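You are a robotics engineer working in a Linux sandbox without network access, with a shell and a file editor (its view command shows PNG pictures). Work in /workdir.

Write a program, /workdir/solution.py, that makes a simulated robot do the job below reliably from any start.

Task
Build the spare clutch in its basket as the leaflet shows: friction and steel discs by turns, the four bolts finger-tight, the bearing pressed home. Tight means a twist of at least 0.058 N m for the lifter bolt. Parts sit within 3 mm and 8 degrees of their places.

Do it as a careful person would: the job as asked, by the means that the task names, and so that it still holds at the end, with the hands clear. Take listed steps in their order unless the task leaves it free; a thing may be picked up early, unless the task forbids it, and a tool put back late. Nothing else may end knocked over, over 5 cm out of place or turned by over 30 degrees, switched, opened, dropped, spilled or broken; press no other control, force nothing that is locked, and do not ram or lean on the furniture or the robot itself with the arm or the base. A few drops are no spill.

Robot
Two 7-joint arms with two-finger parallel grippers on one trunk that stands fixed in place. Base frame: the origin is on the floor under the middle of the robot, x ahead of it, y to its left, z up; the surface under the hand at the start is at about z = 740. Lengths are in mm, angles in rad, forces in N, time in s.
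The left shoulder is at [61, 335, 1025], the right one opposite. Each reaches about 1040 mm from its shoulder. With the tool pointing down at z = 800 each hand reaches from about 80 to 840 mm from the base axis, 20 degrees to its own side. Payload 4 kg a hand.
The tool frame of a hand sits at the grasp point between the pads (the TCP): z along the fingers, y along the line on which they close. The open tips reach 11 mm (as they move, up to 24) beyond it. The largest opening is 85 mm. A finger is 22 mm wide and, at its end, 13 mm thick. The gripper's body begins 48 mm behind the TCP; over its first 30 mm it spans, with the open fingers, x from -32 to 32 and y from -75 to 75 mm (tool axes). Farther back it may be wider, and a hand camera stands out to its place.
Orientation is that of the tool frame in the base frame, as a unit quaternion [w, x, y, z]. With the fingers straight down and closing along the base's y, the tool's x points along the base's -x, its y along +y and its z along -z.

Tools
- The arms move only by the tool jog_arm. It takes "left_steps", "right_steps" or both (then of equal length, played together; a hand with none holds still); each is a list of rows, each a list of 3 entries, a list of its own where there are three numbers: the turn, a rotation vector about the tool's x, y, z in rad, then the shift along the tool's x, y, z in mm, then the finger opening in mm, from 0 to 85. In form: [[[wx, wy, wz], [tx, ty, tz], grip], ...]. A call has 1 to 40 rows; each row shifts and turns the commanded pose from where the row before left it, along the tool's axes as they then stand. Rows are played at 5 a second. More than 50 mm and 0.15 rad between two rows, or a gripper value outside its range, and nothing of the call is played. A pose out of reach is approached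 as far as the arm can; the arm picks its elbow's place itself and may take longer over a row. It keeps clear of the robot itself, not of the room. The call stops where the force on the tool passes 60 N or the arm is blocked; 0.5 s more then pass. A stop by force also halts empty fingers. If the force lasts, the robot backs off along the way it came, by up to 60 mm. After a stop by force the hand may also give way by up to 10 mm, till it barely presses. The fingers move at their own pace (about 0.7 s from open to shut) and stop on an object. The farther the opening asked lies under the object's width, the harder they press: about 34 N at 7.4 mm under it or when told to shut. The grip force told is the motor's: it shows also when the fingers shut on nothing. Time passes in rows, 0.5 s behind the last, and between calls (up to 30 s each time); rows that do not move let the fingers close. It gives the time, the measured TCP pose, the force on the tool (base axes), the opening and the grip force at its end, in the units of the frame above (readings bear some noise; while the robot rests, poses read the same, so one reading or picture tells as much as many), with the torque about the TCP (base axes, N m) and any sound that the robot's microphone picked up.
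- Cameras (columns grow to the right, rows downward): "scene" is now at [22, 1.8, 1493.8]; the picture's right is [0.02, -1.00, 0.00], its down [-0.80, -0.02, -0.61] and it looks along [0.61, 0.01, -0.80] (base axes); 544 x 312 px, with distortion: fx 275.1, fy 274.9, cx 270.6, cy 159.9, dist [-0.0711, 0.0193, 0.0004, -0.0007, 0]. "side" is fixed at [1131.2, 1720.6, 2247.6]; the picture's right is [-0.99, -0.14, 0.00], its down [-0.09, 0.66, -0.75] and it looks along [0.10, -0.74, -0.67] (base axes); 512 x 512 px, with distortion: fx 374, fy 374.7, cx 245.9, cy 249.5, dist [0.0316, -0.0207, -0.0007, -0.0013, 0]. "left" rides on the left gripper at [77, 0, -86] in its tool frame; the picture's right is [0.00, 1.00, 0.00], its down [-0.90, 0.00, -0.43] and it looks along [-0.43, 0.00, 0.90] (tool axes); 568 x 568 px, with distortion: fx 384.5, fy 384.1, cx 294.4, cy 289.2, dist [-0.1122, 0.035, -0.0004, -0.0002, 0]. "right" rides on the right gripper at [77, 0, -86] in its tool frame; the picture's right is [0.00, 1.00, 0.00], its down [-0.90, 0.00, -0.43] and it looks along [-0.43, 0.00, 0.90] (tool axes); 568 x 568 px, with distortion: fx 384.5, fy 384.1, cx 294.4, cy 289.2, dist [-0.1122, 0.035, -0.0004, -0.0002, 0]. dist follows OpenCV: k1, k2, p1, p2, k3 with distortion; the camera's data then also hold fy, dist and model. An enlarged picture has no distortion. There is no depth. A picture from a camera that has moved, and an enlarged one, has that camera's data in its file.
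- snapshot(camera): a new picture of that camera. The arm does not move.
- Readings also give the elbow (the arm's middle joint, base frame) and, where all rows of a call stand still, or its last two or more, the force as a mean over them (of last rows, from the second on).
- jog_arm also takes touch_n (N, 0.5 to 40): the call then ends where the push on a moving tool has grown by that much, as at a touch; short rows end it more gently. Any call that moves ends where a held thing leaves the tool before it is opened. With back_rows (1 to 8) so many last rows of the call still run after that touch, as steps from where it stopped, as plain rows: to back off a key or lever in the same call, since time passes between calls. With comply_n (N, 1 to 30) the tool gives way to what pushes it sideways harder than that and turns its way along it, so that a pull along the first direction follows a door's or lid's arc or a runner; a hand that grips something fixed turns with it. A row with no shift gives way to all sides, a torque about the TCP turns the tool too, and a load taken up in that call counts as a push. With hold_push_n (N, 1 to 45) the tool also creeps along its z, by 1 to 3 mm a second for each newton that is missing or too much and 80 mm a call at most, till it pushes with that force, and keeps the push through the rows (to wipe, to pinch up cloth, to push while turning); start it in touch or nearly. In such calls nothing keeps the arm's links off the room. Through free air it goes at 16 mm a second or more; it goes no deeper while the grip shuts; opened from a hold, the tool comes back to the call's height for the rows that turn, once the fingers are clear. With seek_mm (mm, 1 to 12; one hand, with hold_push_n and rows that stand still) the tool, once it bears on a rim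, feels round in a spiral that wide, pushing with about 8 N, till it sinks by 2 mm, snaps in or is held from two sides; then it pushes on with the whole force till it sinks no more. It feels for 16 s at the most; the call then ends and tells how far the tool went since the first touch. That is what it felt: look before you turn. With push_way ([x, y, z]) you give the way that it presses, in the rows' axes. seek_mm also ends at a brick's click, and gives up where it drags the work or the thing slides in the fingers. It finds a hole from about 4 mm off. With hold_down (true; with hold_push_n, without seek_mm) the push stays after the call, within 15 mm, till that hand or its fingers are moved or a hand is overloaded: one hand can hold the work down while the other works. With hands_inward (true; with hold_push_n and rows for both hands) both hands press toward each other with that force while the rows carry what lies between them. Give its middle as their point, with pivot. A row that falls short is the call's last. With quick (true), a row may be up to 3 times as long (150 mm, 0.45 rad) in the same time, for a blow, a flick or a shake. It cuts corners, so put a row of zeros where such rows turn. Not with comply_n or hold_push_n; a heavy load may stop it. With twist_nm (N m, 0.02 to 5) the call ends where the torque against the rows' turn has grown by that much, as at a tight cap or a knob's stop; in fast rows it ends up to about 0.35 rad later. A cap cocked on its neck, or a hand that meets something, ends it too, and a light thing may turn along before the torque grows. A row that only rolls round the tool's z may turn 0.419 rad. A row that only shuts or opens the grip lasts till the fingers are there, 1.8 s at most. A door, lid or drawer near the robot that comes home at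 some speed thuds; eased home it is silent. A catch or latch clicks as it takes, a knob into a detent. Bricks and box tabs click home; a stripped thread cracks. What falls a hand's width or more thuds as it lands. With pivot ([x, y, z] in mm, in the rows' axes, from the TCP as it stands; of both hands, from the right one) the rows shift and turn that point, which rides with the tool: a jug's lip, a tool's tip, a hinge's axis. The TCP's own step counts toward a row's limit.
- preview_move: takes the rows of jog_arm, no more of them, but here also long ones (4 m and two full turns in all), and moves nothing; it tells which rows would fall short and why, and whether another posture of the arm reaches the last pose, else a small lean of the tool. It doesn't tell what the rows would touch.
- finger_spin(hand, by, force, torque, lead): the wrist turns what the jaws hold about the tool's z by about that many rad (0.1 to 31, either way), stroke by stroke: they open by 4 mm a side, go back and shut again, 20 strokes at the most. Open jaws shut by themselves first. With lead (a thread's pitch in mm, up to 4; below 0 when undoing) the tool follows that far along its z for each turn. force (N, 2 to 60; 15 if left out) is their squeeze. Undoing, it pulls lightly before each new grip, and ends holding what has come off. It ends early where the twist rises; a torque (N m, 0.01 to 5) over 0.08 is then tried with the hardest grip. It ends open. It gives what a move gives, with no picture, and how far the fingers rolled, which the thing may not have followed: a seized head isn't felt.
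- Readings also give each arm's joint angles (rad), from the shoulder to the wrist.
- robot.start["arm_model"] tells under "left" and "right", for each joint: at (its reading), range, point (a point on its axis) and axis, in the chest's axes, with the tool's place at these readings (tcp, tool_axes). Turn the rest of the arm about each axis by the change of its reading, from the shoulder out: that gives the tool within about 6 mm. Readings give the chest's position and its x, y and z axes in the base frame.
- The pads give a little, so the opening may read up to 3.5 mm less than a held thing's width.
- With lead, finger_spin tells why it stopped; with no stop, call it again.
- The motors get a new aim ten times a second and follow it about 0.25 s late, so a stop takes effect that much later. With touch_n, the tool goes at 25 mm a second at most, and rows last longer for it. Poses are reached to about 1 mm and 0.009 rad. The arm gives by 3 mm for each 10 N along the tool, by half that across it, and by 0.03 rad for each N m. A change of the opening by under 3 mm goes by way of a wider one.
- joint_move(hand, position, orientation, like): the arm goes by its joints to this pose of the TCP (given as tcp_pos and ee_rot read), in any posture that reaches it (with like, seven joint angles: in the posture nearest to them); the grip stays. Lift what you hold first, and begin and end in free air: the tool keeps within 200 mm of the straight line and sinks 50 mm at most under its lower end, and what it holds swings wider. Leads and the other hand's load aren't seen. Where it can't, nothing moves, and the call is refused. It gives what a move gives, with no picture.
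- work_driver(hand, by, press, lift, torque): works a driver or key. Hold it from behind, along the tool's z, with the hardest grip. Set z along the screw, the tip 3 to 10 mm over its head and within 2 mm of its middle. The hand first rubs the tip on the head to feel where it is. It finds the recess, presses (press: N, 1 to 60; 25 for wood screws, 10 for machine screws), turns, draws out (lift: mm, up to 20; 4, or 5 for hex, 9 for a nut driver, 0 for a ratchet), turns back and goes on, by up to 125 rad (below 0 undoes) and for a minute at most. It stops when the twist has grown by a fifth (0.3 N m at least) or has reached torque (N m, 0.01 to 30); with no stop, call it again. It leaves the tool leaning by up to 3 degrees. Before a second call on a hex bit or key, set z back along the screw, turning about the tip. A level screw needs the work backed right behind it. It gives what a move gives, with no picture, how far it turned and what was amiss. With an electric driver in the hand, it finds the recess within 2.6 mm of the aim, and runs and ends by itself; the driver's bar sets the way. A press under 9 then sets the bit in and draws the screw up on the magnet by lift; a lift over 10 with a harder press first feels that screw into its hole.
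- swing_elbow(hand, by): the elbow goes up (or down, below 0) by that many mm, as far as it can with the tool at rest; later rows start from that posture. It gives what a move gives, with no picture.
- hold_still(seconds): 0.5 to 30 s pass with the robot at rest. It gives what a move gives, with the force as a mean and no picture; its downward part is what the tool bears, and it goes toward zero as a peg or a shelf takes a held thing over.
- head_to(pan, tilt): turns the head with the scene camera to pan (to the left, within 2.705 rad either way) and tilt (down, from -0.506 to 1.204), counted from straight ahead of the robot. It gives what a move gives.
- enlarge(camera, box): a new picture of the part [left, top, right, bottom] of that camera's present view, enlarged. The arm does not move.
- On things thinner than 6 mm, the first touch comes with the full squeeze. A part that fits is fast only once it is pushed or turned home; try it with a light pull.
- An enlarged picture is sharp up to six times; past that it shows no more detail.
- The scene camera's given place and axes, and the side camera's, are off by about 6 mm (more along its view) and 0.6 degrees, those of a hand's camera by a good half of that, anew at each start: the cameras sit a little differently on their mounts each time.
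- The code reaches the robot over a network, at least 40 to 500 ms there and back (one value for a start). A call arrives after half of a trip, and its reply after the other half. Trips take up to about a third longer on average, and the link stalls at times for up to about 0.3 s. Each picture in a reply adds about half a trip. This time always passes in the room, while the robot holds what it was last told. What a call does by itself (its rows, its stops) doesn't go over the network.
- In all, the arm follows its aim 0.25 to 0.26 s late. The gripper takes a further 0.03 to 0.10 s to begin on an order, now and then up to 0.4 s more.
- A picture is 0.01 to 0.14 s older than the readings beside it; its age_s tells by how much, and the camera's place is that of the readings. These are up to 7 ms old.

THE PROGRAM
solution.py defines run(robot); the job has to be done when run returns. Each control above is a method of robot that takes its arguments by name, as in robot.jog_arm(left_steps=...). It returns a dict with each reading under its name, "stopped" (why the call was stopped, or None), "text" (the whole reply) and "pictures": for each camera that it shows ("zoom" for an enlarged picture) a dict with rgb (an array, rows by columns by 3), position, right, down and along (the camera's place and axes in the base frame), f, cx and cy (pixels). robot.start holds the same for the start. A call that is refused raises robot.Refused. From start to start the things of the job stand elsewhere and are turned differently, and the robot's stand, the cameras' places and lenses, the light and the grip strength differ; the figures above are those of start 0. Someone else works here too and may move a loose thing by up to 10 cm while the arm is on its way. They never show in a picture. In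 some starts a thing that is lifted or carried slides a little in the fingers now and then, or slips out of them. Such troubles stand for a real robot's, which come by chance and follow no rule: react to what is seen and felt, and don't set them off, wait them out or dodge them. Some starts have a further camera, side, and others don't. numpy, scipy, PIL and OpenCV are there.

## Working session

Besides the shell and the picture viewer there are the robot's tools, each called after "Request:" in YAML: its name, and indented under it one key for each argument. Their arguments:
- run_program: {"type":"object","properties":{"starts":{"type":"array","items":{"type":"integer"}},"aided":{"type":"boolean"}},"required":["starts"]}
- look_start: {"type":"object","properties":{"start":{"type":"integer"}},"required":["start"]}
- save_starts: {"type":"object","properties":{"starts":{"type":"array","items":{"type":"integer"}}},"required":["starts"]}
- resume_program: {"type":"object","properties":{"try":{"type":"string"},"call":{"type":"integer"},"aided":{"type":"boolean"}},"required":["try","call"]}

Start 0 reads:
time_s: 0.0
left_tcp_pos: [531.6, 112.2, 1024.9]
left_ee_rot: [0.0, 0.0, 1.0, 0.0]
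left_force: [0.0, -0.4, 1.4]
left_moment: [0.02, 0.01, 0.01]
left_grip_width: 85.1
left_grasp_force: 0.0
left_joint angles: [0.105, 0.597, -0.611, 1.208, 0.332, 1.435, 2.466]
left_elbow: [292.8, 311.2, 1373.3]
right_tcp_pos: [446.8, -309.2, 1100.4]
right_ee_rot: [0.0, 0.0, 1.0, 0.0]
right_force: [0.4, 0.0, 0.5]
right_moment: [0.0, 0.01, 0.0]
right_grip_width: 85.0
right_grasp_force: 0.1
right_joint angles: [-0.744, 0.354, -1.134, 1.461, 0.321, 1.527, 2.761]
right_elbow: [157.7, -431.9, 1421.1]
chest position: [0.1, 0.1, 1024.8]
chest axes: [[1.0, 0.0, 0.0], [0.0, 1.0, 0.0], [0.0, 0.0, 1.0]]
head pan, tilt: [0.023, 0.92]
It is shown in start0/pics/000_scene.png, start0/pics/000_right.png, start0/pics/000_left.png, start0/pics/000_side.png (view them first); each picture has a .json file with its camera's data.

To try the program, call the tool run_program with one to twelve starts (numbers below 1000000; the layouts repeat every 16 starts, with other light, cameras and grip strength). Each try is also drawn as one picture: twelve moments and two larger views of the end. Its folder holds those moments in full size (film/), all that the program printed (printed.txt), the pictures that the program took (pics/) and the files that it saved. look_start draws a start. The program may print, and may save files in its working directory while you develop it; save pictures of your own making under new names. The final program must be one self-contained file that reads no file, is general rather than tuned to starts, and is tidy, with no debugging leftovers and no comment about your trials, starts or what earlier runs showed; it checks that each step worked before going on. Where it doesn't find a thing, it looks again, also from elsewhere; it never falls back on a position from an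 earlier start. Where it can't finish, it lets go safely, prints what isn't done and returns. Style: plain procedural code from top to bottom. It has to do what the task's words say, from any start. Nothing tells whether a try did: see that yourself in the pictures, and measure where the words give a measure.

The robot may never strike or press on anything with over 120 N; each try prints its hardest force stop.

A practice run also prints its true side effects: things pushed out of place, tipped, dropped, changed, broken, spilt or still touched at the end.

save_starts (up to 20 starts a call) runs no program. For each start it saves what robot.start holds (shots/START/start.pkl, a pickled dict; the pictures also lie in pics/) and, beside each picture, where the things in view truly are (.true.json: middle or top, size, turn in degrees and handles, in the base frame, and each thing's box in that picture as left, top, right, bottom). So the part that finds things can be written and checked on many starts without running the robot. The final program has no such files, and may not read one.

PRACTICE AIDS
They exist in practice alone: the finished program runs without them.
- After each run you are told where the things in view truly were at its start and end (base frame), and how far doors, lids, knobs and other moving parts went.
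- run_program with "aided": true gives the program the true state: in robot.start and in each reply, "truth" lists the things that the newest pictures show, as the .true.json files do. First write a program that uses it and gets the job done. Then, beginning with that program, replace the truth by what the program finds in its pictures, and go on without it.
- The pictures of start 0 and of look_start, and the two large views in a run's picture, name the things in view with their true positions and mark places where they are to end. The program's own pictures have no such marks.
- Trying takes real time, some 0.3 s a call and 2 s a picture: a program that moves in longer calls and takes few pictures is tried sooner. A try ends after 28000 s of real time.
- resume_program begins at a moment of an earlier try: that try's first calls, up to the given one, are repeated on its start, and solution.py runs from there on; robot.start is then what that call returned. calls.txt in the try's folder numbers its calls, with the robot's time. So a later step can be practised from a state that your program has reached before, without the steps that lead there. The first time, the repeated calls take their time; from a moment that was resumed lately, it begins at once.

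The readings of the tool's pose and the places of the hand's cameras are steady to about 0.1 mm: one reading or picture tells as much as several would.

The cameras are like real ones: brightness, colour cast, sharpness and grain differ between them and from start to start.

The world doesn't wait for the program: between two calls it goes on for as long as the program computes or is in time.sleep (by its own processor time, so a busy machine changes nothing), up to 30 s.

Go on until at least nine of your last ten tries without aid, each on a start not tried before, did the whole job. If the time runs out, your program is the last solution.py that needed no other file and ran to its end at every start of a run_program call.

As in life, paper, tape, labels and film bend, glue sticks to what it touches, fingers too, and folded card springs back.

```bash
cd /workdir; ls -laR . | head -50; for f in start0/pics/*.json; do echo $f; cat $f; echo; done; nproc; free -g
```

```text
.:
total 16
drwxr-xr-x  4 agent agent 4096 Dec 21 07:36 .
drwxr-xr-x 22 root  root  4096 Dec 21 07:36 ..
drwxr-xr-x  2 agent agent 4096 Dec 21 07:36 pics
drwxr-xr-x  3 agent agent 4096 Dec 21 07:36 start0

./pics:
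total 8
drwxr-xr-x 2 agent agent 4096 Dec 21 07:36 .
drwxr-xr-x 4 agent agent 4096 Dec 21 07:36 ..

./start0:
total 12
drwxr-xr-x 3 agent agent 4096 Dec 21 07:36 .
drwxr-xr-x 4 agent agent 4096 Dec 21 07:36 ..
drwxr-xr-x 2 agent agent 4096 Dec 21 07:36 pics

./start0/pics:
total 1388
drwxr-xr-x 2 agent agent   4096 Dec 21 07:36 .
drwxr-xr-x 3 agent agent   4096 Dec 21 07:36 ..
-rw-r--r-- 1 agent agent    270 Jan  1  1970 000_left.json
-rw-r--r-- 1 agent agent 404899 Jan  1  1970 000_left.png
-rw-r--r-- 1 agent agent    273 Jan  1  1970 000_right.json
-rw-r--r-- 1 agent agent 396157 Jan  1  1970 000_right.png
-rw-r--r-- 1 agent agent    270 Jan  1  1970 000_scene.json
-rw-r--r-- 1 agent agent 238236 Jan  1  1970 000_scene.png
-rw-r--r-- 1 agent agent    279 Jan  1  1970 000_side.json
-rw-r--r-- 1 agent agent 348203 Jan  1  1970 000_side.png
start0/pics/000_left.json
{"position": [454.8, 111.3, 1110.3], "right": [-0.0001, 1.0, 0.0003], "down": [0.9029, -0.0, 0.4298], "along": [0.4298, 0.0003, -0.9029], "f": 384.5, "cx": 294.4, "cy": 289.2, "fy": 384.1, "dist": [-0.1122, 0.035, -0.0004, -0.0002, 0], "model": "radial", "age_s": 0.045}
start0/pics/000_right.json
{"position": [369.9, -309.5, 1185.8], "right": [0.0003, 1.0, 0.0002], "down": [0.9028, -0.0003, 0.4301], "along": [0.4301, 0.0001, -0.9028], "f": 384.5, "cx": 294.4, "cy": 289.2, "fy": 384.1, "dist": [-0.1122, 0.035, -0.0004, -0.0002, 0], "model": "radial", "age_s": 0.037}
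start0/pics/000_scene.json
{"position": [22.0, 1.8, 1493.8], "right": [0.0227, -0.9997, 0.0], "down": [-0.795, -0.018, -0.6063], "along": [0.6061, 0.0137, -0.7952], "f": 275.1, "cx": 270.6, "cy": 159.9, "fy": 274.9, "dist": [-0.0711, 0.0193, 0.0004, -0.0007, 0], "model": "radial", "age_s": 0.021}
start0/pics/000_side.json
{"position": [1131.2, 1720.6, 2247.6], "right": [-0.9903, -0.1392, 0.0], "down": [-0.0926, 0.6586, -0.7468], "along": [0.1039, -0.7395, -0.6651], "f": 374.0, "cx": 245.9, "cy": 249.5, "fy": 374.7, "dist": [0.0316, -0.0207, -0.0007, -0.0013, 0], "model": "radial", "age_s": 0.035}
2
               total        used        free      shared  buff/cache   available
Mem:               3           0           3           0           0           3
Swap:              0           0           0
```

View /workdir/start0/pics/000_scene.png

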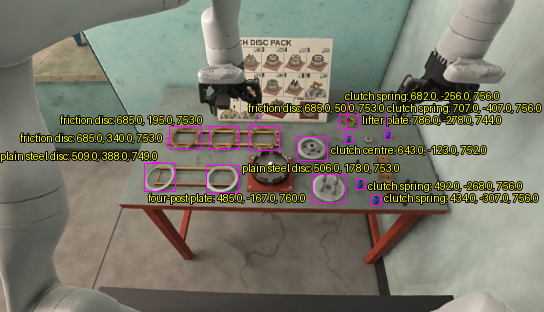

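View /workdir/start0/pics/000_left.png

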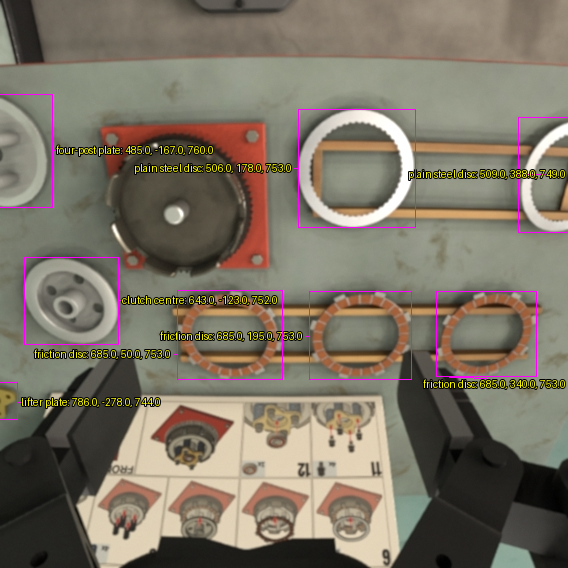

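View /workdir/start0/pics/000_right.png

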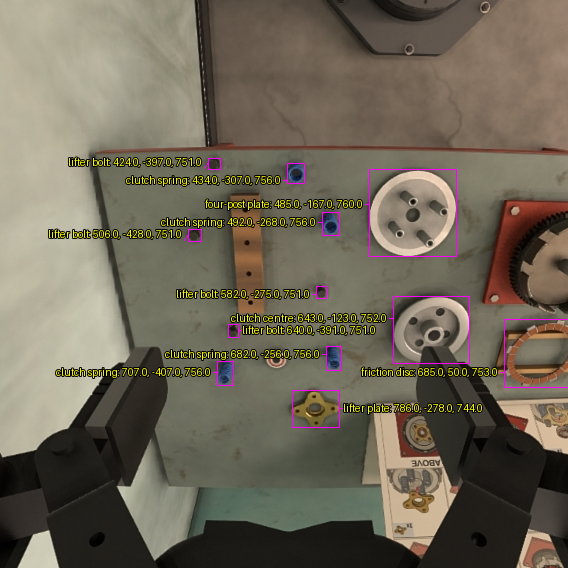

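View /workdir/start0/pics/000_side.png

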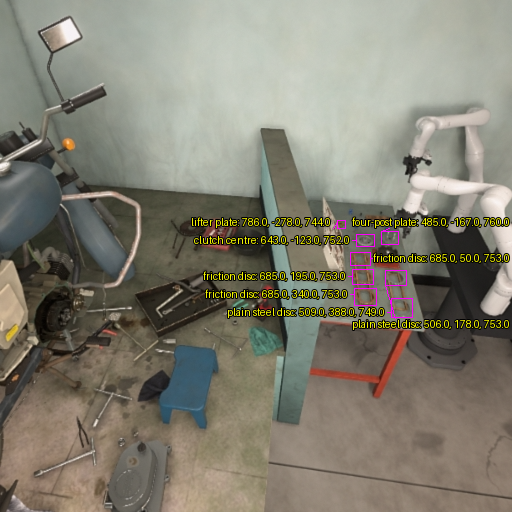

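Request:
save_starts:
  starts: [0,1,2,3,4,5,6,7,8,9,10,11,12,13,14,15]

```text
shots/0: start.pkl, pics/000_scene.true.json, pics/000_right.true.json, pics/000_left.true.json, pics/000_side.true.json
shots/1: start.pkl, pics/000_scene.true.json, pics/000_right.true.json, pics/000_left.true.json, pics/000_side.true.json
shots/2: start.pkl, pics/000_scene.true.json, pics/000_right.true.json, pics/000_left.true.json, pics/000_side.true.json
shots/3: start.pkl, pics/000_scene.true.json, pics/000_right.true.json, pics/000_left.true.json, pics/000_side.true.json
shots/4: start.pkl, pics/000_scene.true.json, pics/000_right.true.json, pics/000_left.true.json, pics/000_side.true.json
shots/5: start.pkl, pics/000_scene.true.json, pics/000_right.true.json, pics/000_left.true.json, pics/000_side.true.json
shots/6: start.pkl, pics/000_scene.true.json, pics/000_right.true.json, pics/000_left.true.json, pics/000_side.true.json
shots/7: start.pkl, pics/000_scene.true.json, pics/000_right.true.json, pics/000_left.true.json, pics/000_side.true.json
shots/8: start.pkl, pics/000_scene.true.json, pics/000_right.true.json, pics/000_left.true.json, pics/000_side.true.json
shots/9: start.pkl, pics/000_scene.true.json, pics/000_right.true.json, pics/000_left.true.json, pics/000_side.true.json
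shots/10: start.pkl, pics/000_scene.true.json, pics/000_right.true.json, pics/000_left.true.json, pics/000_side.true.json
shots/11: start.pkl, pics/000_scene.true.json, pics/000_right.true.json, pics/000_left.true.json, pics/000_side.true.json
shots/12: start.pkl, pics/000_scene.true.json, pics/000_right.true.json, pics/000_left.true.json, pics/000_side.true.json
shots/13: start.pkl, pics/000_scene.true.json, pics/000_right.true.json, pics/000_left.true.json, pics/000_side.true.json
shots/14: start.pkl, pics/000_scene.true.json, pics/000_right.true.json, pics/000_left.true.json, pics/000_side.true.json
shots/15: start.pkl, pics/000_scene.true.json, pics/000_right.true.json, pics/000_left.true.json, pics/000_side.true.json
```

Request:
look_start:
  start: 1

```text
time_s: 0.0
left_tcp_pos: [440.6, 131.6, 1065.1]
left_ee_rot: [0.0, 0.0, 1.0, 0.0]
left_force: [0.1, -0.1, -1.0]
left_moment: [-0.02, 0.02, -0.01]
left_grip_width: 85.1
left_grasp_force: 0.0
left_joint angles: [0.115, 0.332, -0.517, 1.442, 0.164, 1.41, 2.508]
left_elbow: [194.3, 322.8, 1423.5]
right_tcp_pos: [464.1, -282.7, 1027.8]
right_ee_rot: [0.0, 0.0, 1.0, 0.0]
right_force: [-0.1, -0.1, 0.1]
right_moment: [0.01, 0.0, -0.01]
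right_grip_width: 85.1
right_grasp_force: 0.0
right_joint angles: [-0.433, 0.346, -0.752, 1.599, 0.243, 1.293, 2.784]
right_elbow: [183.7, -393.7, 1423.3]
chest position: [-0.0, -0.0, 1024.7]
chest axes: [[1.0, -0.0002, 0.0], [0.0002, 1.0, 0.0], [0.0, 0.0, 1.0]]
head pan, tilt: [0.04, 0.883]
pictures: runs/002_start1/pics/000_scene.png, runs/002_start1/pics/000_right.png, runs/002_start1/pics/000_left.png, runs/002_start1/pics/000_side.png
```

```bash
cd /workdir; python3 -c "
import pickle, json
s=pickle.load(open('shots/0/start.pkl','rb'))
for k,v in s.items():
    if k=='pictures':
        for c,p in v.items(): print(c,{a:(b if a!='rgb' else b.shape) for a,b in p.items()})
    else: print(k,repr(v))
"; for c in scene right left; do echo $c; python3 -c "
import json
d=json.load(open('shots/0/pics/000_$c.true.json'))
print(type(d))
for t in (d if isinstance(d,list) else d.items()): print(t)
"; done; python3 -c "import cv2, scipy, numpy,sys; print(cv2.__version__, scipy.__version__, numpy.__version__, sys.version)"; pip list 2>/dev/null
```

```text
stopped None
text 'time_s: 0.0\nleft_tcp_pos: [531.6, 112.2, 1024.9]\nleft_ee_rot: [0.0, 0.0, 1.0, 0.0]\nleft_force: [0.0, -0.4, 1.4]\nleft_moment: [0.02, 0.01, 0.01]\nleft_grip_width: 85.1\nleft_grasp_force: 0.0\nleft_joint angles: [0.105, 0.597, -0.611, 1.208, 0.332, 1.435, 2.466]\nleft_elbow: [292.8, 311.2, 1373.3]\nright_tcp_pos: [446.8, -309.2, 1100.4]\nright_ee_rot: [0.0, 0.0, 1.0, 0.0]\nright_force: [0.4, 0.0, 0.5]\nright_moment: [0.0, 0.01, 0.0]\nright_grip_width: 85.0\nright_grasp_force: 0.1\nright_joint angles: [-0.744, 0.354, -1.134, 1.461, 0.321, 1.527, 2.761]\nright_elbow: [157.7, -431.9, 1421.1]\nchest position: [0.1, 0.1, 1024.8]\nchest axes: [[1.0, 0.0, 0.0], [0.0, 1.0, 0.0], [0.0, 0.0, 1.0]]\nhead pan, tilt: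 [0.023, 0.92]'
time_s 0.0
left_tcp_pos [531.6, 112.2, 1024.9]
left_ee_rot [0.0, 0.0, 1.0, 0.0]
left_force [0.0, -0.4, 1.4]
left_moment [0.02, 0.01, 0.01]
left_grip_width 85.1
left_grasp_force 0.0
left_joint angles [0.105, 0.597, -0.611, 1.208, 0.332, 1.435, 2.466]
left_elbow [292.8, 311.2, 1373.3]
right_tcp_pos [446.8, -309.2, 1100.4]
right_ee_rot [0.0, 0.0, 1.0, 0.0]
right_force [0.4, 0.0, 0.5]
right_moment [0.0, 0.01, 0.0]
right_grip_width 85.0
right_grasp_force 0.1
right_joint angles [-0.744, 0.354, -1.134, 1.461, 0.321, 1.527, 2.761]
right_elbow [157.7, -431.9, 1421.1]
chest position [0.1, 0.1, 1024.8]
chest axes [[1.0, 0.0, 0.0], [0.0, 1.0, 0.0], [0.0, 0.0, 1.0]]
head pan, tilt [0.023, 0.92]
scene {'position': array([  22. ,    1.8, 1493.8]), 'right': array([ 0.0227, -0.9997,  0.    ]), 'down': array([-0.795 , -0.018 , -0.6063]), 'along': array([ 0.6061,  0.0137, -0.7952]), 'f': 275.1, 'cx': 270.6, 'cy': 159.9, 'fy': 274.9, 'dist': array([-0.0711,  0.0193,  0.0004, -0.0007,  0.    ]), 'model': 'radial', 'age_s': 0.021, 'rgb': (312, 544, 3)}
right {'position': array([ 369.9, -309.5, 1185.8]), 'right': array([3.e-04, 1.e+00, 2.e-04]), 'down': array([ 9.028e-01, -3.000e-04,  4.301e-01]), 'along': array([ 4.301e-01,  1.000e-04, -9.028e-01]), 'f': 384.5, 'cx': 294.4, 'cy': 289.2, 'fy': 384.1, 'dist': array([-0.1122,  0.035 , -0.0004, -0.0002,  0.    ]), 'model': 'radial', 'age_s': 0.037, 'rgb': (568, 568, 3)}
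left {'position': array([ 454.8,  111.3, 1110.3]), 'right': array([-1.e-04,  1.e+00,  3.e-04]), 'down': array([ 0.9029, -0.    ,  0.4298]), 'along': array([ 4.298e-01,  3.000e-04, -9.029e-01]), 'f': 384.5, 'cx': 294.4, 'cy': 289.2, 'fy': 384.1, 'dist': array([-0.1122,  0.035 , -0.0004, -0.0002,  0.    ]), 'model': 'radial', 'age_s': 0.045, 'rgb': (568, 568, 3)}
side {'position': array([1131.2, 1720.6, 2247.6]), 'right': array([-0.9903, -0.1392,  0.    ]), 'down': array([-0.0926,  0.6586, -0.7468]), 'along': array([ 0.1039, -0.7395, -0.6651]), 'f': 374.0, 'cx': 245.9, 'cy': 249.5, 'fy': 374.7, 'dist': array([ 0.0316, -0.0207, -0.0007, -0.0013,  0.    ]), 'model': 'radial', 'age_s': 0.035, 'rgb': (512, 512, 3)}
arm_model {'left': {'at': [0.10455, 0.59603, -0.61087, 1.20742, 0.33109, 1.43466, 2.46528], 'range': [[-3.05433, 3.05433], [-2.19911, 2.19911], [-3.05433, 3.05433], [0.03491, 2.53073], [-3.05433, 3.05433], [-2.04204, 2.04204], [-3.05433, 3.05433]], 'point': [[60.0, 330.0, -128.4], [60.6, 335.3, 0.0], [178.7, 329.4, 174.1], [292.6, 312.2, 350.3], [450.1, 178.0, 324.0], [531.8, 112.2, 309.7], [531.7, 112.1, 142.2]], 'axis': [[0.0, 0.0, -1.0], [0.1044, 0.9945, 0.0], [0.5583, -0.0586, 0.8275], [0.5576, 0.7651, -0.322], [0.7727, -0.6201, -0.1357], [0.6259, 0.7799, 0.0], [0.0, 0.0, -1.0]], 'slides': [False, False, False, False, False, False, False], 'tcp': [531.7, 112.1, 0.2], 'tool_axes': [[-1.0, 0.0, 0.0], [0.0, 1.0, 0.0], [0.0, 0.0, -1.0]]}, 'right': {'at': [-0.74368, 0.35483, -1.13516, 1.46102, 0.32079, 1.52751, 2.76076], 'range': [[-3.05433, 3.05433], [-2.19911, 2.19911], [-3.05433, 3.05433], [0.03491, 2.53073], [-3.05433, 3.05433], [-2.04204, 2.04204], [-3.05433, 3.05433]], 'point': [[60.0, -330.0, -128.4], [56.4, -334.0, 0.0], [105.8, -388.1, 197.3], [157.5, -432.0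, 396.6], [348.6, -348.9, 389.6], [446.8, -309.4, 385.1], [446.8, -309.3, 217.6]], 'axis': [[0.0, 0.0, 1.0], [0.6769, 0.736, 0.0], [-0.2557, 0.2352, -0.9377], [-0.3401, 0.8861, 0.315], [-0.9275, -0.3713, 0.043], [-0.3716, 0.9284, -0.0001], [-0.0002, 0.0, 1.0]], 'slides': [False, False, False, False, False, False, False], 'tcp': [446.8, -309.3, 75.6], 'tool_axes': [[-1.0, 0.0001, -0.0002], [0.0001, 1.0, 0.0], [0.0002, 0.0, -1.0]]}}
scene
<class 'dict'>
('time_s', 0.0)
('things', [{'name': 'four-post plate', 'centre': [485.0, -167.0, 760.0], 'size': [104.0, 104.0, 40.0], 'yaw': -17.0, 'tilt': 0, 'foot_top_z': [740.0, 780.0], 'box': [312, 174, 345, 202]}, {'name': 'friction disc', 'centre': [685.0, 340.0, 753.0], 'size': [116.0, 116.0, 3.0], 'yaw': -68.0, 'tilt': 0, 'foot_top_z': [752.0, 755.0], 'box': [169, 126, 201, 149]}, {'name': 'plain steel disc', 'centre': [509.0, 388.0, 749.0], 'size': [106.0, 106.0, 2.0], 'yaw': -80.0, 'tilt': 9, 'foot_top_z': [740.0, 758.0], 'box': [144, 163, 175, 191]}, {'name': 'friction disc', 'centre': [685.0, 195.0, 753.0], 'size': [116.0, 116.0, 3.0], 'yaw': -62.0, 'tilt': 0, 'foot_top_z': [752.0, 755.0], 'box': [209, 126, 239, 149]}, {'name': 'plain steel disc', 'centre': [506.0, 178.0, 753.0], 'size': [106.0, 106.0, 2.0], 'yaw': -91.0, 'tilt': 0, 'foot_top_z': [752.0, 754.0], 'box': [206, 165, 238, 192]}, {'name': 'friction disc', 'centre': [685.0, 50.0, 753.0], 'size': [116.0, 116.0, 3.0], 'yaw': -56.0, 'tilt': 0, 'foot_top_z': [752.0, 755.0], 'box': [248, 126, 279, 150]}, {'name': 'clutch centre', 'centre': [643.0, -123.0, 752.0], 'size': [104.0, 104.0, 24.0], 'yaw': 21.0, 'tilt': 0, 'foot_top_z': [740.0, 764.0], 'box': [297, 136, 327, 160]}, {'name': 'lifter plate', 'centre': [786.0, -278.0, 744.0], 'size': [57.0, 57.0, 9.0], 'yaw': -130.0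, 'tilt': 0, 'foot_top_z': [740.0, 749.0], 'box': [339, 114, 358, 128]}, {'name': 'clutch spring', 'centre': [492.0, -268.0, 756.0], 'size': [18.0, 18.0, 32.0], 'yaw': -57.0, 'tilt': 0, 'foot_top_z': [740.0, 772.0], 'box': [356, 179, 364, 189]}, {'name': 'clutch spring', 'centre': [682.0, -256.0, 756.0], 'size': [18.0, 18.0, 32.0], 'yaw': 116.0, 'tilt': 0, 'foot_top_z': [740.0, 772.0], 'box': [345, 135, 352, 143]}, {'name': 'clutch spring', 'centre': [434.0, -307.0, 756.0], 'size': [18.0, 18.0, 32.0], 'yaw': 55.0, 'tilt': 0, 'foot_top_z': [740.0, 772.0], 'box': [371, 195, 380, 205]}, {'name': 'clutch spring', 'centre': [707.0, -407.0, 756.0], 'size': [18.0, 18.0, 32.0], 'yaw': 109.0, 'tilt': 0, 'foot_top_z': [740.0, 772.0], 'box': [384, 131, 391, 139]}, {'name': 'lifter bolt', 'centre': [424.0, -397.0, 751.0], 'size': [13.0, 13.0, 21.0], 'yaw': 94.0, 'tilt': 0, 'foot_top_z': [740.0, 761.0]}, {'name': 'lifter bolt', 'centre': [506.0, -428.0, 751.0], 'size': [13.0, 13.0, 21.0], 'yaw': 153.0, 'tilt': 0, 'foot_top_z': [740.0, 761.0]}, {'name': 'lifter bolt', 'centre': [640.0, -391.0, 751.0], 'size': [13.0, 13.0, 21.0], 'yaw': 147.0, 'tilt': 0, 'foot_top_z': [740.0, 761.0]}, {'name': 'lifter bolt', 'centre': [582.0, -275.0, 751.0], 'size': [13.0, 13.0, 21.0], 'yaw': 125.0, 'tilt': 0, 'foot_top_z': [740.0, 761.0]}])
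right
<class 'dict'>
('time_s', 0.0)
('things', [{'name': 'four-post plate', 'centre': [485.0, -167.0, 760.0], 'size': [104.0, 104.0, 40.0], 'yaw': -17.0, 'tilt': 0, 'foot_top_z': [740.0, 780.0], 'box': [369, 169, 456, 256]}, {'name': 'friction disc', 'centre': [685.0, 340.0, 753.0], 'size': [116.0, 116.0, 3.0], 'yaw': -68.0, 'tilt': 0, 'foot_top_z': [752.0, 755.0]}, {'name': 'plain steel disc', 'centre': [509.0, 388.0, 749.0], 'size': [106.0, 106.0, 2.0], 'yaw': -80.0, 'tilt': 9, 'foot_top_z': [740.0, 758.0]}, {'name': 'friction disc', 'centre': [685.0, 195.0, 753.0], 'size': [116.0, 116.0, 3.0], 'yaw': -62.0, 'tilt': 0, 'foot_top_z': [752.0, 755.0]}, {'name': 'plain steel disc', 'centre': [506.0, 178.0, 753.0], 'size': [106.0, 106.0, 2.0], 'yaw': -91.0, 'tilt': 0, 'foot_top_z': [752.0, 754.0]}, {'name': 'friction disc', 'centre': [685.0, 50.0, 753.0], 'size': [116.0, 116.0, 3.0], 'yaw': -56.0, 'tilt': 0, 'foot_top_z': [752.0, 755.0], 'box': [504, 319, 581, 387]}, {'name': 'clutch centre', 'centre': [643.0, -123.0, 752.0], 'size': [104.0, 104.0, 24.0], 'yaw': 21.0, 'tilt': 0, 'foot_top_z': [740.0, 764.0], 'box': [393, 296, 469, 363]}, {'name': 'lifter plate', 'centre': [786.0, -278.0, 744.0], 'size': [57.0, 57.0, 9.0], 'yaw': -130.0, 'tilt': 0, 'foot_top_z': [740.0, 749.0], 'box': [292, 390, 339, 427]}, {'name': 'clutch spring', 'centre': [492.0, -268.0, 756.0], 'size': [18.0, 18.0, 32.0], 'yaw': -57.0, 'tilt': 0, 'foot_top_z': [740.0, 772.0], 'box': [322, 212, 339, 235]}, {'name': 'clutch spring', 'centre': [682.0, -256.0, 756.0], 'size': [18.0, 18.0, 32.0], 'yaw': 116.0, 'tilt': 0, 'foot_top_z': [740.0, 772.0], 'box': [326, 346, 341, 370]}, {'name': 'clutch spring', 'centre': [434.0, -307.0, 756.0], 'size': [18.0, 18.0, 32.0], 'yaw': 55.0, 'tilt': 0, 'foot_top_z': [740.0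, 772.0], 'box': [287, 163, 304, 183]}, {'name': 'clutch spring', 'centre': [707.0, -407.0, 756.0], 'size': [18.0, 18.0, 32.0], 'yaw': 109.0, 'tilt': 0, 'foot_top_z': [740.0, 772.0], 'box': [217, 361, 233, 385]}, {'name': 'lifter bolt', 'centre': [424.0, -397.0, 751.0], 'size': [13.0, 13.0, 21.0], 'yaw': 94.0, 'tilt': 0, 'foot_top_z': [740.0, 761.0], 'box': [208, 158, 220, 169]}, {'name': 'lifter bolt', 'centre': [506.0, -428.0, 751.0], 'size': [13.0, 13.0, 21.0], 'yaw': 153.0, 'tilt': 0, 'foot_top_z': [740.0, 761.0], 'box': [188, 229, 201, 241]}, {'name': 'lifter bolt', 'centre': [640.0, -391.0, 751.0], 'size': [13.0, 13.0, 21.0], 'yaw': 147.0, 'tilt': 0, 'foot_top_z': [740.0, 761.0], 'box': [228, 324, 238, 337]}, {'name': 'lifter bolt', 'centre': [582.0, -275.0, 751.0], 'size': [13.0, 13.0, 21.0], 'yaw': 125.0, 'tilt': 0, 'foot_top_z': [740.0, 761.0], 'box': [316, 286, 326, 298]}])
left
<class 'dict'>
('time_s', 0.0)
('things', [{'name': 'four-post plate', 'centre': [485.0, -167.0, 760.0], 'size': [104.0, 104.0, 40.0], 'yaw': -17.0, 'tilt': 0, 'foot_top_z': [740.0, 780.0], 'box': [-8, 94, 52, 207]}, {'name': 'friction disc', 'centre': [685.0, 340.0, 753.0], 'size': [116.0, 116.0, 3.0], 'yaw': -68.0, 'tilt': 0, 'foot_top_z': [752.0, 755.0], 'box': [436, 291, 536, 376]}, {'name': 'plain steel disc', 'centre': [509.0, 388.0, 749.0], 'size': [106.0, 106.0, 2.0], 'yaw': -80.0, 'tilt': 9, 'foot_top_z': [740.0, 758.0], 'box': [518, 117, 597, 232]}, {'name': 'friction disc', 'centre': [685.0, 195.0, 753.0], 'size': [116.0, 116.0, 3.0], 'yaw': -62.0, 'tilt': 0, 'foot_top_z': [752.0, 755.0], 'box': [309, 291, 411, 379]}, {'name': 'plain steel disc', 'centre': [506.0, 178.0, 753.0], 'size': [106.0, 106.0, 2.0], 'yaw': -91.0, 'tilt': 0, 'foot_top_z': [752.0, 754.0], 'box': [298, 109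, 415, 227]}, {'name': 'friction disc', 'centre': [685.0, 50.0, 753.0], 'size': [116.0, 116.0, 3.0], 'yaw': -56.0, 'tilt': 0, 'foot_top_z': [752.0, 755.0], 'box': [177, 290, 282, 379]}, {'name': 'clutch centre', 'centre': [643.0, -123.0, 752.0], 'size': [104.0, 104.0, 24.0], 'yaw': 21.0, 'tilt': 0, 'foot_top_z': [740.0, 764.0], 'box': [24, 257, 118, 344]}, {'name': 'lifter plate', 'centre': [786.0, -278.0, 744.0], 'size': [57.0, 57.0, 9.0], 'yaw': -130.0, 'tilt': 0, 'foot_top_z': [740.0, 749.0], 'box': [-8, 382, 17, 419]}, {'name': 'clutch spring', 'centre': [492.0, -268.0, 756.0], 'size': [18.0, 18.0, 32.0], 'yaw': -57.0, 'tilt': 0, 'foot_top_z': [740.0, 772.0]}, {'name': 'clutch spring', 'centre': [682.0, -256.0, 756.0], 'size': [18.0, 18.0, 32.0], 'yaw': 116.0, 'tilt': 0, 'foot_top_z': [740.0, 772.0]}, {'name': 'clutch spring', 'centre': [434.0, -307.0, 756.0], 'size': [18.0, 18.0, 32.0], 'yaw': 55.0, 'tilt': 0, 'foot_top_z': [740.0, 772.0]}, {'name': 'clutch spring', 'centre': [707.0, -407.0, 756.0], 'size': [18.0, 18.0, 32.0], 'yaw': 109.0, 'tilt': 0, 'foot_top_z': [740.0, 772.0]}, {'name': 'lifter bolt', 'centre': [424.0, -397.0, 751.0], 'size': [13.0, 13.0, 21.0], 'yaw': 94.0, 'tilt': 0, 'foot_top_z': [740.0, 761.0]}, {'name': 'lifter bolt', 'centre': [506.0, -428.0, 751.0], 'size': [13.0, 13.0, 21.0], 'yaw': 153.0, 'tilt': 0, 'foot_top_z': [740.0, 761.0]}, {'name': 'lifter bolt', 'centre': [640.0, -391.0, 751.0], 'size': [13.0, 13.0, 21.0], 'yaw': 147.0, 'tilt': 0, 'foot_top_z': [740.0, 761.0]}, {'name': 'lifter bolt', 'centre': [582.0, -275.0, 751.0], 'size': [13.0, 13.0, 21.0], 'yaw': 125.0, 'tilt': 0, 'foot_top_z': [740.0, 761.0]}])
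4.12.0 1.16.1 2.3.5 3.13.15 (main, Aug  5 2026, 12:25:43) [GCC 15.3.0]
```

View /workdir/runs/002_start1/pics/000_scene.png

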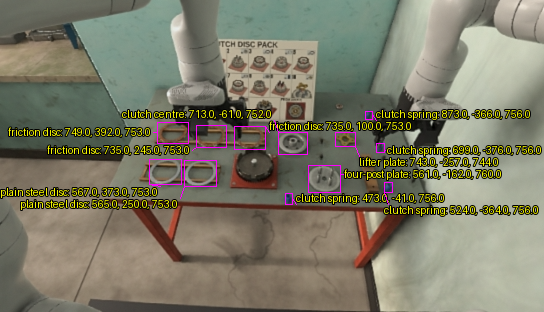

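```bash
cd /workdir; mkdir -p tools out; cat > tools/mont.py <<'E'
import pickle, json, numpy as np, cv2
ims=[]
for i in range(16):
    s=pickle.load(open(f'shots/{i}/start.pkl','rb'))
    im=s['pictures']['scene']['rgb'][30:230,110:460]
    im=cv2.resize(im,None,fx=1.4,fy=1.4,interpolation=cv2.INTER_CUBIC).copy()
    cv2.putText(im,str(i),(5,20),0,0.7,(255,255,0),2)
    ims.append(im)
M=np.vstack([np.hstack(ims[r*4:r*4+4]) for r in range(4)])
cv2.imwrite('out/m.png',M[:,:,::-1])
for i in range(16):
    s=pickle.load(open(f'shots/{i}/start.pkl','rb'))
    d={}
    for c in s['pictures']:
        for t in json.load(open(f'shots/{i}/pics/000_{c}.true.json'))['things']:
            d[(t['name'],tuple(t['centre']))]=t
    print(i,list(s['pictures']),s['left_tcp_pos'],s['right_tcp_pos'],s['chest position'], s['pictures']['left']['f'], s['pictures']['scene']['position'])
    for n in sorted(set(k[0] for k in d)):
        print('   ',n,[(*[int(x) for x in t['centre']],int(t['yaw']),t['tilt']) for k,t in d.items() if k[0]==n])
E
python3 tools/mont.py
```

```text
0 ['scene', 'right', 'left', 'side'] [531.6, 112.2, 1024.9] [446.8, -309.2, 1100.4] [0.1, 0.1, 1024.8] 384.5 [  22.     1.8 1493.8]
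    clutch centre [(643, -123, 752, 21, 0)]
    clutch spring [(492, -268, 756, -57, 0), (682, -256, 756, 116, 0), (434, -307, 756, 55, 0), (707, -407, 756, 109, 0)]
    four-post plate [(485, -167, 760, -17, 0)]
    friction disc [(685, 340, 753, -68, 0), (685, 195, 753, -62, 0), (685, 50, 753, -56, 0)]
    lifter bolt [(424, -397, 751, 94, 0), (506, -428, 751, 153, 0), (640, -391, 751, 147, 0), (582, -275, 751, 125, 0)]
    lifter plate [(786, -278, 744, -130, 0)]
    plain steel disc [(509, 388, 749, -80, 9), (506, 178, 753, -91, 0)]
1 ['scene', 'right', 'left', 'side'] [440.6, 131.6, 1065.1] [464.1, -282.7, 1027.8] [-0.0, -0.0, 1024.7] 384.5 [  24.     3.1 1496.5]
    clutch centre [(713, -61, 752, 170, 0)]
    clutch spring [(873, -366, 756, 41, 0), (473, -41, 756, -124, 0), (699, -376, 756, -153, 0), (524, -364, 756, -82, 0)]
    four-post plate [(561, -162, 760, -104, 0)]
    friction disc [(749, 392, 753, -68, 0), (735, 245, 753, -62, 0), (735, 100, 753, -56, 0)]
    lifter bolt [(557, -458, 751, 62, 0), (651, -379, 751, 42, 0), (724, -165, 751, 8, 0), (648, -158, 751, -150, 0)]
    lifter plate [(743, -257, 744, 119, 0)]
    plain steel disc [(567, 373, 753, -91, 0), (565, 250, 753, -90, 0)]
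2 ['scene', 'right', 'left', 'side'] [436.6, 144.4, 1068.6] [485.6, -244.4, 1037.3] [0.1, 0.0, 1024.8] 384.5 [  15.8    4.9 1486.7]
    clutch centre [(575, -96, 752, -108, 0)]
    clutch spring [(510, -193, 756, 86, 0), (379, -250, 756, 124, 0), (327, 1, 756, -59, 0), (634, -267, 756, 81, 0)]
    four-post plate [(432, -104, 760, -82, 0)]
    friction disc [(585, 390, 753, -68, 0), (585, 245, 753, -62, 0), (585, 100, 753, -56, 0)]
    lifter bolt [(319, -176, 751, 85, 0), (376, -291, 751, -175, 0), (460, -212, 751, 1, 0), (547, -189, 751, -154, 0)]
    lifter plate [(506, -428, 744, 48, 0)]
    plain steel disc [(417, 386, 753, -96, 0), (416, 251, 753, -89, 0)]
3 ['scene', 'right', 'left', 'side'] [374.3, 38.3, 1055.2] [432.8, -328.6, 1095.5] [-0.1, 0.1, 1024.7] 384.5 [  20.6   -3.  1492. ]
    clutch centre [(628, -113, 752, 86, 0)]
    clutch spring [(639, -370, 756, -140, 0), (765, -344, 756, 60, 0), (521, -308, 756, -38, 0), (509, -440, 756, 41, 0)]
    four-post plate [(445, -157, 760, -56, 0)]
    friction disc [(635, 340, 753, -68, 0), (635, 195, 753, -62, 0), (635, 50, 753, -56, 0)]
    lifter bolt [(460, -429, 751, -45, 0), (387, -499, 751, -97, 0), (560, -435, 751, 0, 0), (636, -427, 751, -99, 0)]
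    lifter plate [(743, -248, 744, -112, 0)]
    plain steel disc [(491, 386, 747, -90, 7), (474, 182, 753, -86, 0)]
4 ['scene', 'right', 'left', 'side'] [536.6, 86.4, 1013.6] [468.4, -334.4, 1077.2] [-0.0, 0.1, 1024.8] 384.5 [2.2400e+01 2.0000e-01 1.4943e+03]
    clutch centre [(641, -120, 752, -86, 0)]
    clutch spring [(560, -266, 756, -162, 0), (457, -416, 756, 165, 0), (722, -121, 756, 6, 0), (598, -227, 756, -171, 0)]
    four-post plate [(493, -112, 760, 176, 0)]
    friction disc [(685, 340, 753, -68, 0), (685, 195, 753, -62, 0), (685, 50, 753, -56, 0)]
    lifter bolt [(436, -219, 751, -113, 0), (509, -469, 751, 98, 0), (507, -317, 751, -46, 0), (526, -217, 751, 157, 0)]
    lifter plate [(782, -290, 744, -76, 0)]
    plain steel disc [(488, 337, 753, -93, 0), (510, 178, 753, -95, 0)]
5 ['scene', 'right', 'left', 'side'] [454.0, 73.1, 1109.9] [497.0, -354.6, 1020.4] [0.0, 0.1, 1024.7] 384.5 [  23.5    2.9 1495.8]
    clutch centre [(675, -65, 752, -105, 0)]
    clutch spring [(443, -12, 756, -64, 0), (644, -277, 756, 172, 0), (574, -247, 756, 126, 0), (674, -183, 756, -163, 0)]
    four-post plate [(498, -115, 760, 37, 0)]
    friction disc [(703, 401, 753, -73, 0), (685, 245, 753, -62, 0), (685, 100, 753, -56, 0)]
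    lifter bolt [(662, -333, 751, -98, 0), (478, -362, 751, 169, 0), (537, -234, 751, -65, 0), (689, -386, 751, -59, 0)]
    lifter plate [(854, -238, 744, 71, 0)]
    plain steel disc [(523, 413, 753, -95, 0), (511, 232, 753, -97, 0)]
6 ['scene', 'right', 'left', 'side'] [542.2, 37.7, 1106.7] [456.4, -295.1, 1040.2] [0.0, -0.0, 1024.6] 384.5 [  22.9  -10.1 1495.8]
    clutch centre [(739, -179, 752, -111, 0)]
    clutch spring [(556, -518, 756, -115, 0), (476, -109, 756, 9, 0), (684, -462, 756, -70, 0), (567, -334, 756, -152, 0)]
    four-post plate [(572, -211, 760, 72, 0)]
    friction disc [(735, 290, 753, -68, 0), (735, 145, 753, -62, 0), (735, 0, 753, -56, 0)]
    lifter bolt [(510, -369, 751, -64, 0), (618, -316, 751, 7, 0), (684, -366, 751, 22, 0), (705, -326, 750, -77, 28)]
    lifter plate [(695, -301, 744, -146, 0)]
    plain steel disc [(564, 301, 753, -88, 0), (536, 119, 748, -90, 7)]
7 ['scene', 'right', 'left', 'side'] [453.6, 76.2, 1070.1] [471.1, -413.8, 1036.2] [0.0, 0.0, 1024.9] 384.5 [  21.5   -9.6 1493.8]
    clutch centre [(662, -141, 752, -119, 0)]
    clutch spring [(748, -284, 756, -129, 0), (471, -477, 756, 78, 0), (813, -258, 756, 94, 0), (708, -373, 756, -145, 0)]
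    four-post plate [(509, -163, 760, -174, 0)]
    friction disc [(685, 340, 753, -68, 0), (685, 195, 753, -62, 0), (685, 50, 753, -56, 0)]
    lifter bolt [(579, -286, 751, 69, 0), (507, -253, 751, 68, 0), (467, -247, 751, 0, 0), (466, -323, 751, -44, 0)]
    lifter plate [(642, -284, 744, -44, 0)]
    plain steel disc [(511, 368, 753, -85, 0), (523, 179, 753, -87, 0)]
8 ['scene', 'right', 'left', 'side'] [453.4, 75.7, 1067.1] [487.5, -387.0, 1105.5] [-0.0, -0.1, 1025.0] 384.5 [  25.5    5.6 1498.8]
    clutch centre [(720, -85, 752, -85, 0)]
    clutch spring [(748, -346, 756, -151, 0), (644, -420, 756, -59, 0), (531, 49, 756, 141, 0), (697, -222, 756, -148, 0)]
    four-post plate [(586, -110, 760, -101, 0)]
    friction disc [(772, 393, 753, -68, 0), (785, 245, 753, -62, 0), (785, 100, 753, -56, 0)]
    lifter bolt [(607, -225, 751, 0, 0), (751, -216, 751, 155, 0), (539, -275, 751, 17, 0), (627, -376, 751, 67, 0)]
    lifter plate [(922, -230, 744, -77, 0)]
    plain steel disc [(619, 436, 749, -91, 9), (617, 253, 753, -92, 0)]
9 ['scene', 'right', 'left', 'side'] [442.4, 126.0, 1092.6] [462.6, -285.3, 1085.6] [0.1, -0.0, 1025.0] 384.5 [  17.2    8.  1488.5]
    clutch centre [(585, -106, 752, 75, 0)]
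    clutch spring [(468, -210, 756, -163, 0), (411, -274, 756, 12, 0), (378, -403, 756, -75, 0), (693, -266, 756, -116, 0)]
    four-post plate [(414, -99, 760, 180, 0)]
    friction disc [(608, 404, 753, -69, 0), (585, 245, 753, -62, 0), (585, 100, 753, -56, 0)]
    lifter bolt [(354, -227, 751, -50, 0), (342, -275, 751, -48, 0), (535, -331, 751, -26, 0), (427, -240, 751, -20, 0)]
    lifter plate [(578, -425, 744, -136, 0)]
    plain steel disc [(415, 390, 753, -90, 0), (423, 237, 753, -85, 0)]
10 ['scene', 'right', 'left', 'side'] [537.4, 79.8, 1029.4] [467.0, -278.0, 1056.5] [-0.2, 0.2, 1024.7] 384.5 [   4.5   24.4 1480.2]
    clutch centre [(488, -103, 752, -1, 0)]
    clutch spring [(250, -227, 756, -98, 0), (570, -251, 756, 9, 0), (287, -370, 756, 127, 0), (235, 94, 756, 152, 0)]
    four-post plate [(353, -110, 760, -87, 0)]
    friction disc [(497, 422, 751, -63, 10), (485, 245, 753, -62, 0), (485, 100, 753, -56, 0)]
    lifter bolt [(351, -292, 751, 124, 0), (359, -241, 751, -139, 0), (315, -221, 751, 48, 0)]
    lifter plate [(636, -212, 744, 146, 0)]
    orange ball bearing [(418, -238, 744, -67, 0)]
    plain steel disc [(285, 403, 753, -86, 0), (313, 219, 753, -89, 0)]
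11 ['scene', 'right', 'left', 'side'] [455.5, 63.5, 1110.1] [531.3, -333.4, 1000.9] [-0.2, 0.0, 1024.8] 384.5 [  18.2   -2.9 1489.3]
    clutch centre [(625, -83, 752, -102, 0)]
    clutch spring [(573, -189, 756, -40, 0), (570, -424, 756, -27, 0), (553, -269, 756, 79, 0), (633, -299, 756, 132, 0)]
    four-post plate [(477, -106, 760, -77, 0)]
    friction disc [(661, 388, 753, -69, 0), (635, 245, 753, -62, 0), (635, 100, 753, -56, 0)]
    lifter bolt [(507, -201, 751, -72, 0), (416, -400, 751, -42, 0), (617, -430, 751, -49, 0), (427, -202, 751, 142, 0)]
    lifter plate [(633, -216, 744, -85, 0)]
    plain steel disc [(459, 388, 753, -86, 0), (471, 234, 753, -88, 0)]
12 ['scene', 'right', 'left', 'side'] [453.9, 73.3, 1036.7] [489.3, -457.0, 1017.0] [-0.0, 0.0, 1024.8] 384.5 [ 2.1600e+01 -7.0000e-01  1.4932e+03]
    clutch centre [(662, -193, 752, -89, 0)]
    clutch spring [(520, -306, 756, 18, 0), (488, -459, 756, -171, 0), (758, -270, 756, -109, 0), (614, -502, 756, -149, 0)]
    four-post plate [(496, -165, 760, -99, 0)]
    friction disc [(673, 335, 751, -68, 9), (685, 145, 753, -62, 0), (685, 0, 753, -56, 0)]
    lifter bolt [(578, -243, 751, 174, 0), (470, -272, 751, -164, 0), (599, -366, 751, -171, 0), (595, -415, 757, -90, 0)]
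    lifter plate [(709, -437, 744, -144, 0)]
    plain steel disc [(524, 272, 753, -89, 0), (516, 136, 753, -90, 0)]
13 ['scene', 'right', 'left', 'side'] [434.8, 149.6, 1104.9] [457.4, -293.4, 1018.9] [-0.0, 0.1, 1024.7] 384.5 [  21.3   -3.2 1493. ]
    clutch centre [(691, -73, 752, -103, 0)]
    clutch spring [(481, -254, 756, 151, 0), (575, -209, 756, 165, 0), (501, -213, 756, -66, 0), (582, -440, 756, 30, 0)]
    four-post plate [(473, -112, 760, 15, 0)]
    friction disc [(700, 395, 753, -68, 0), (685, 245, 753, -62, 0), (685, 100, 753, -56, 0)]
    lifter bolt [(519, -410, 751, -53, 0), (457, -360, 751, 177, 0), (616, -287, 751, 115, 0), (685, -182, 751, 36, 0)]
    lifter plate [(687, -261, 744, 20, 0)]
    plain steel disc [(514, 388, 753, -82, 0), (522, 249, 753, -87, 0)]
14 ['scene', 'right', 'left', 'side'] [539.8, 61.8, 1082.8] [484.8, -397.6, 1091.5] [0.0, 0.2, 1024.7] 384.5 [  22.6   -2.4 1494.6]
    clutch centre [(683, -117, 752, -100, 0)]
    clutch spring [(616, -253, 756, 40, 0), (594, -472, 756, 109, 0), (818, -360, 756, 144, 0), (531, -411, 756, 73, 0)]
    four-post plate [(524, -152, 760, -72, 0)]
    friction disc [(685, 340, 753, -68, 0), (685, 195, 753, -62, 0), (685, 50, 753, -56, 0)]
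    lifter bolt [(505, -337, 751, -126, 0), (537, -304, 751, -160, 0), (555, -365, 757, -90, 0), (741, -393, 751, 65, 0)]
    lifter plate [(725, -254, 744, 78, 0)]
    plain steel disc [(523, 375, 752, -90, 12), (517, 245, 753, -84, 0)]
15 ['scene', 'right', 'left', 'side'] [452.7, 81.4, 1078.6] [471.9, -269.2, 1051.0] [-0.1, -0.0, 1024.9] 384.5 [  20.4    2.2 1491.8]
    clutch centre [(643, -68, 752, -75, 0)]
    clutch spring [(448, -42, 756, 176, 0), (661, -382, 756, -150, 0), (697, -169, 756, -130, 0), (765, -206, 756, 119, 0)]
    four-post plate [(455, -130, 760, -104, 0)]
    friction disc [(659, 417, 750, -75, 9), (618, 245, 753, -61, 0), (635, 100, 753, -56, 0)]
    lifter bolt [(473, -223, 751, -43, 0), (438, -392, 751, 79, 0), (603, -233, 751, 48, 0), (550, -334, 756, -162, 4)]
    lifter plate [(663, -309, 744, 101, 0)]
    plain steel disc [(467, 436, 749, -96, 9), (457, 235, 753, -92, 0)]
```

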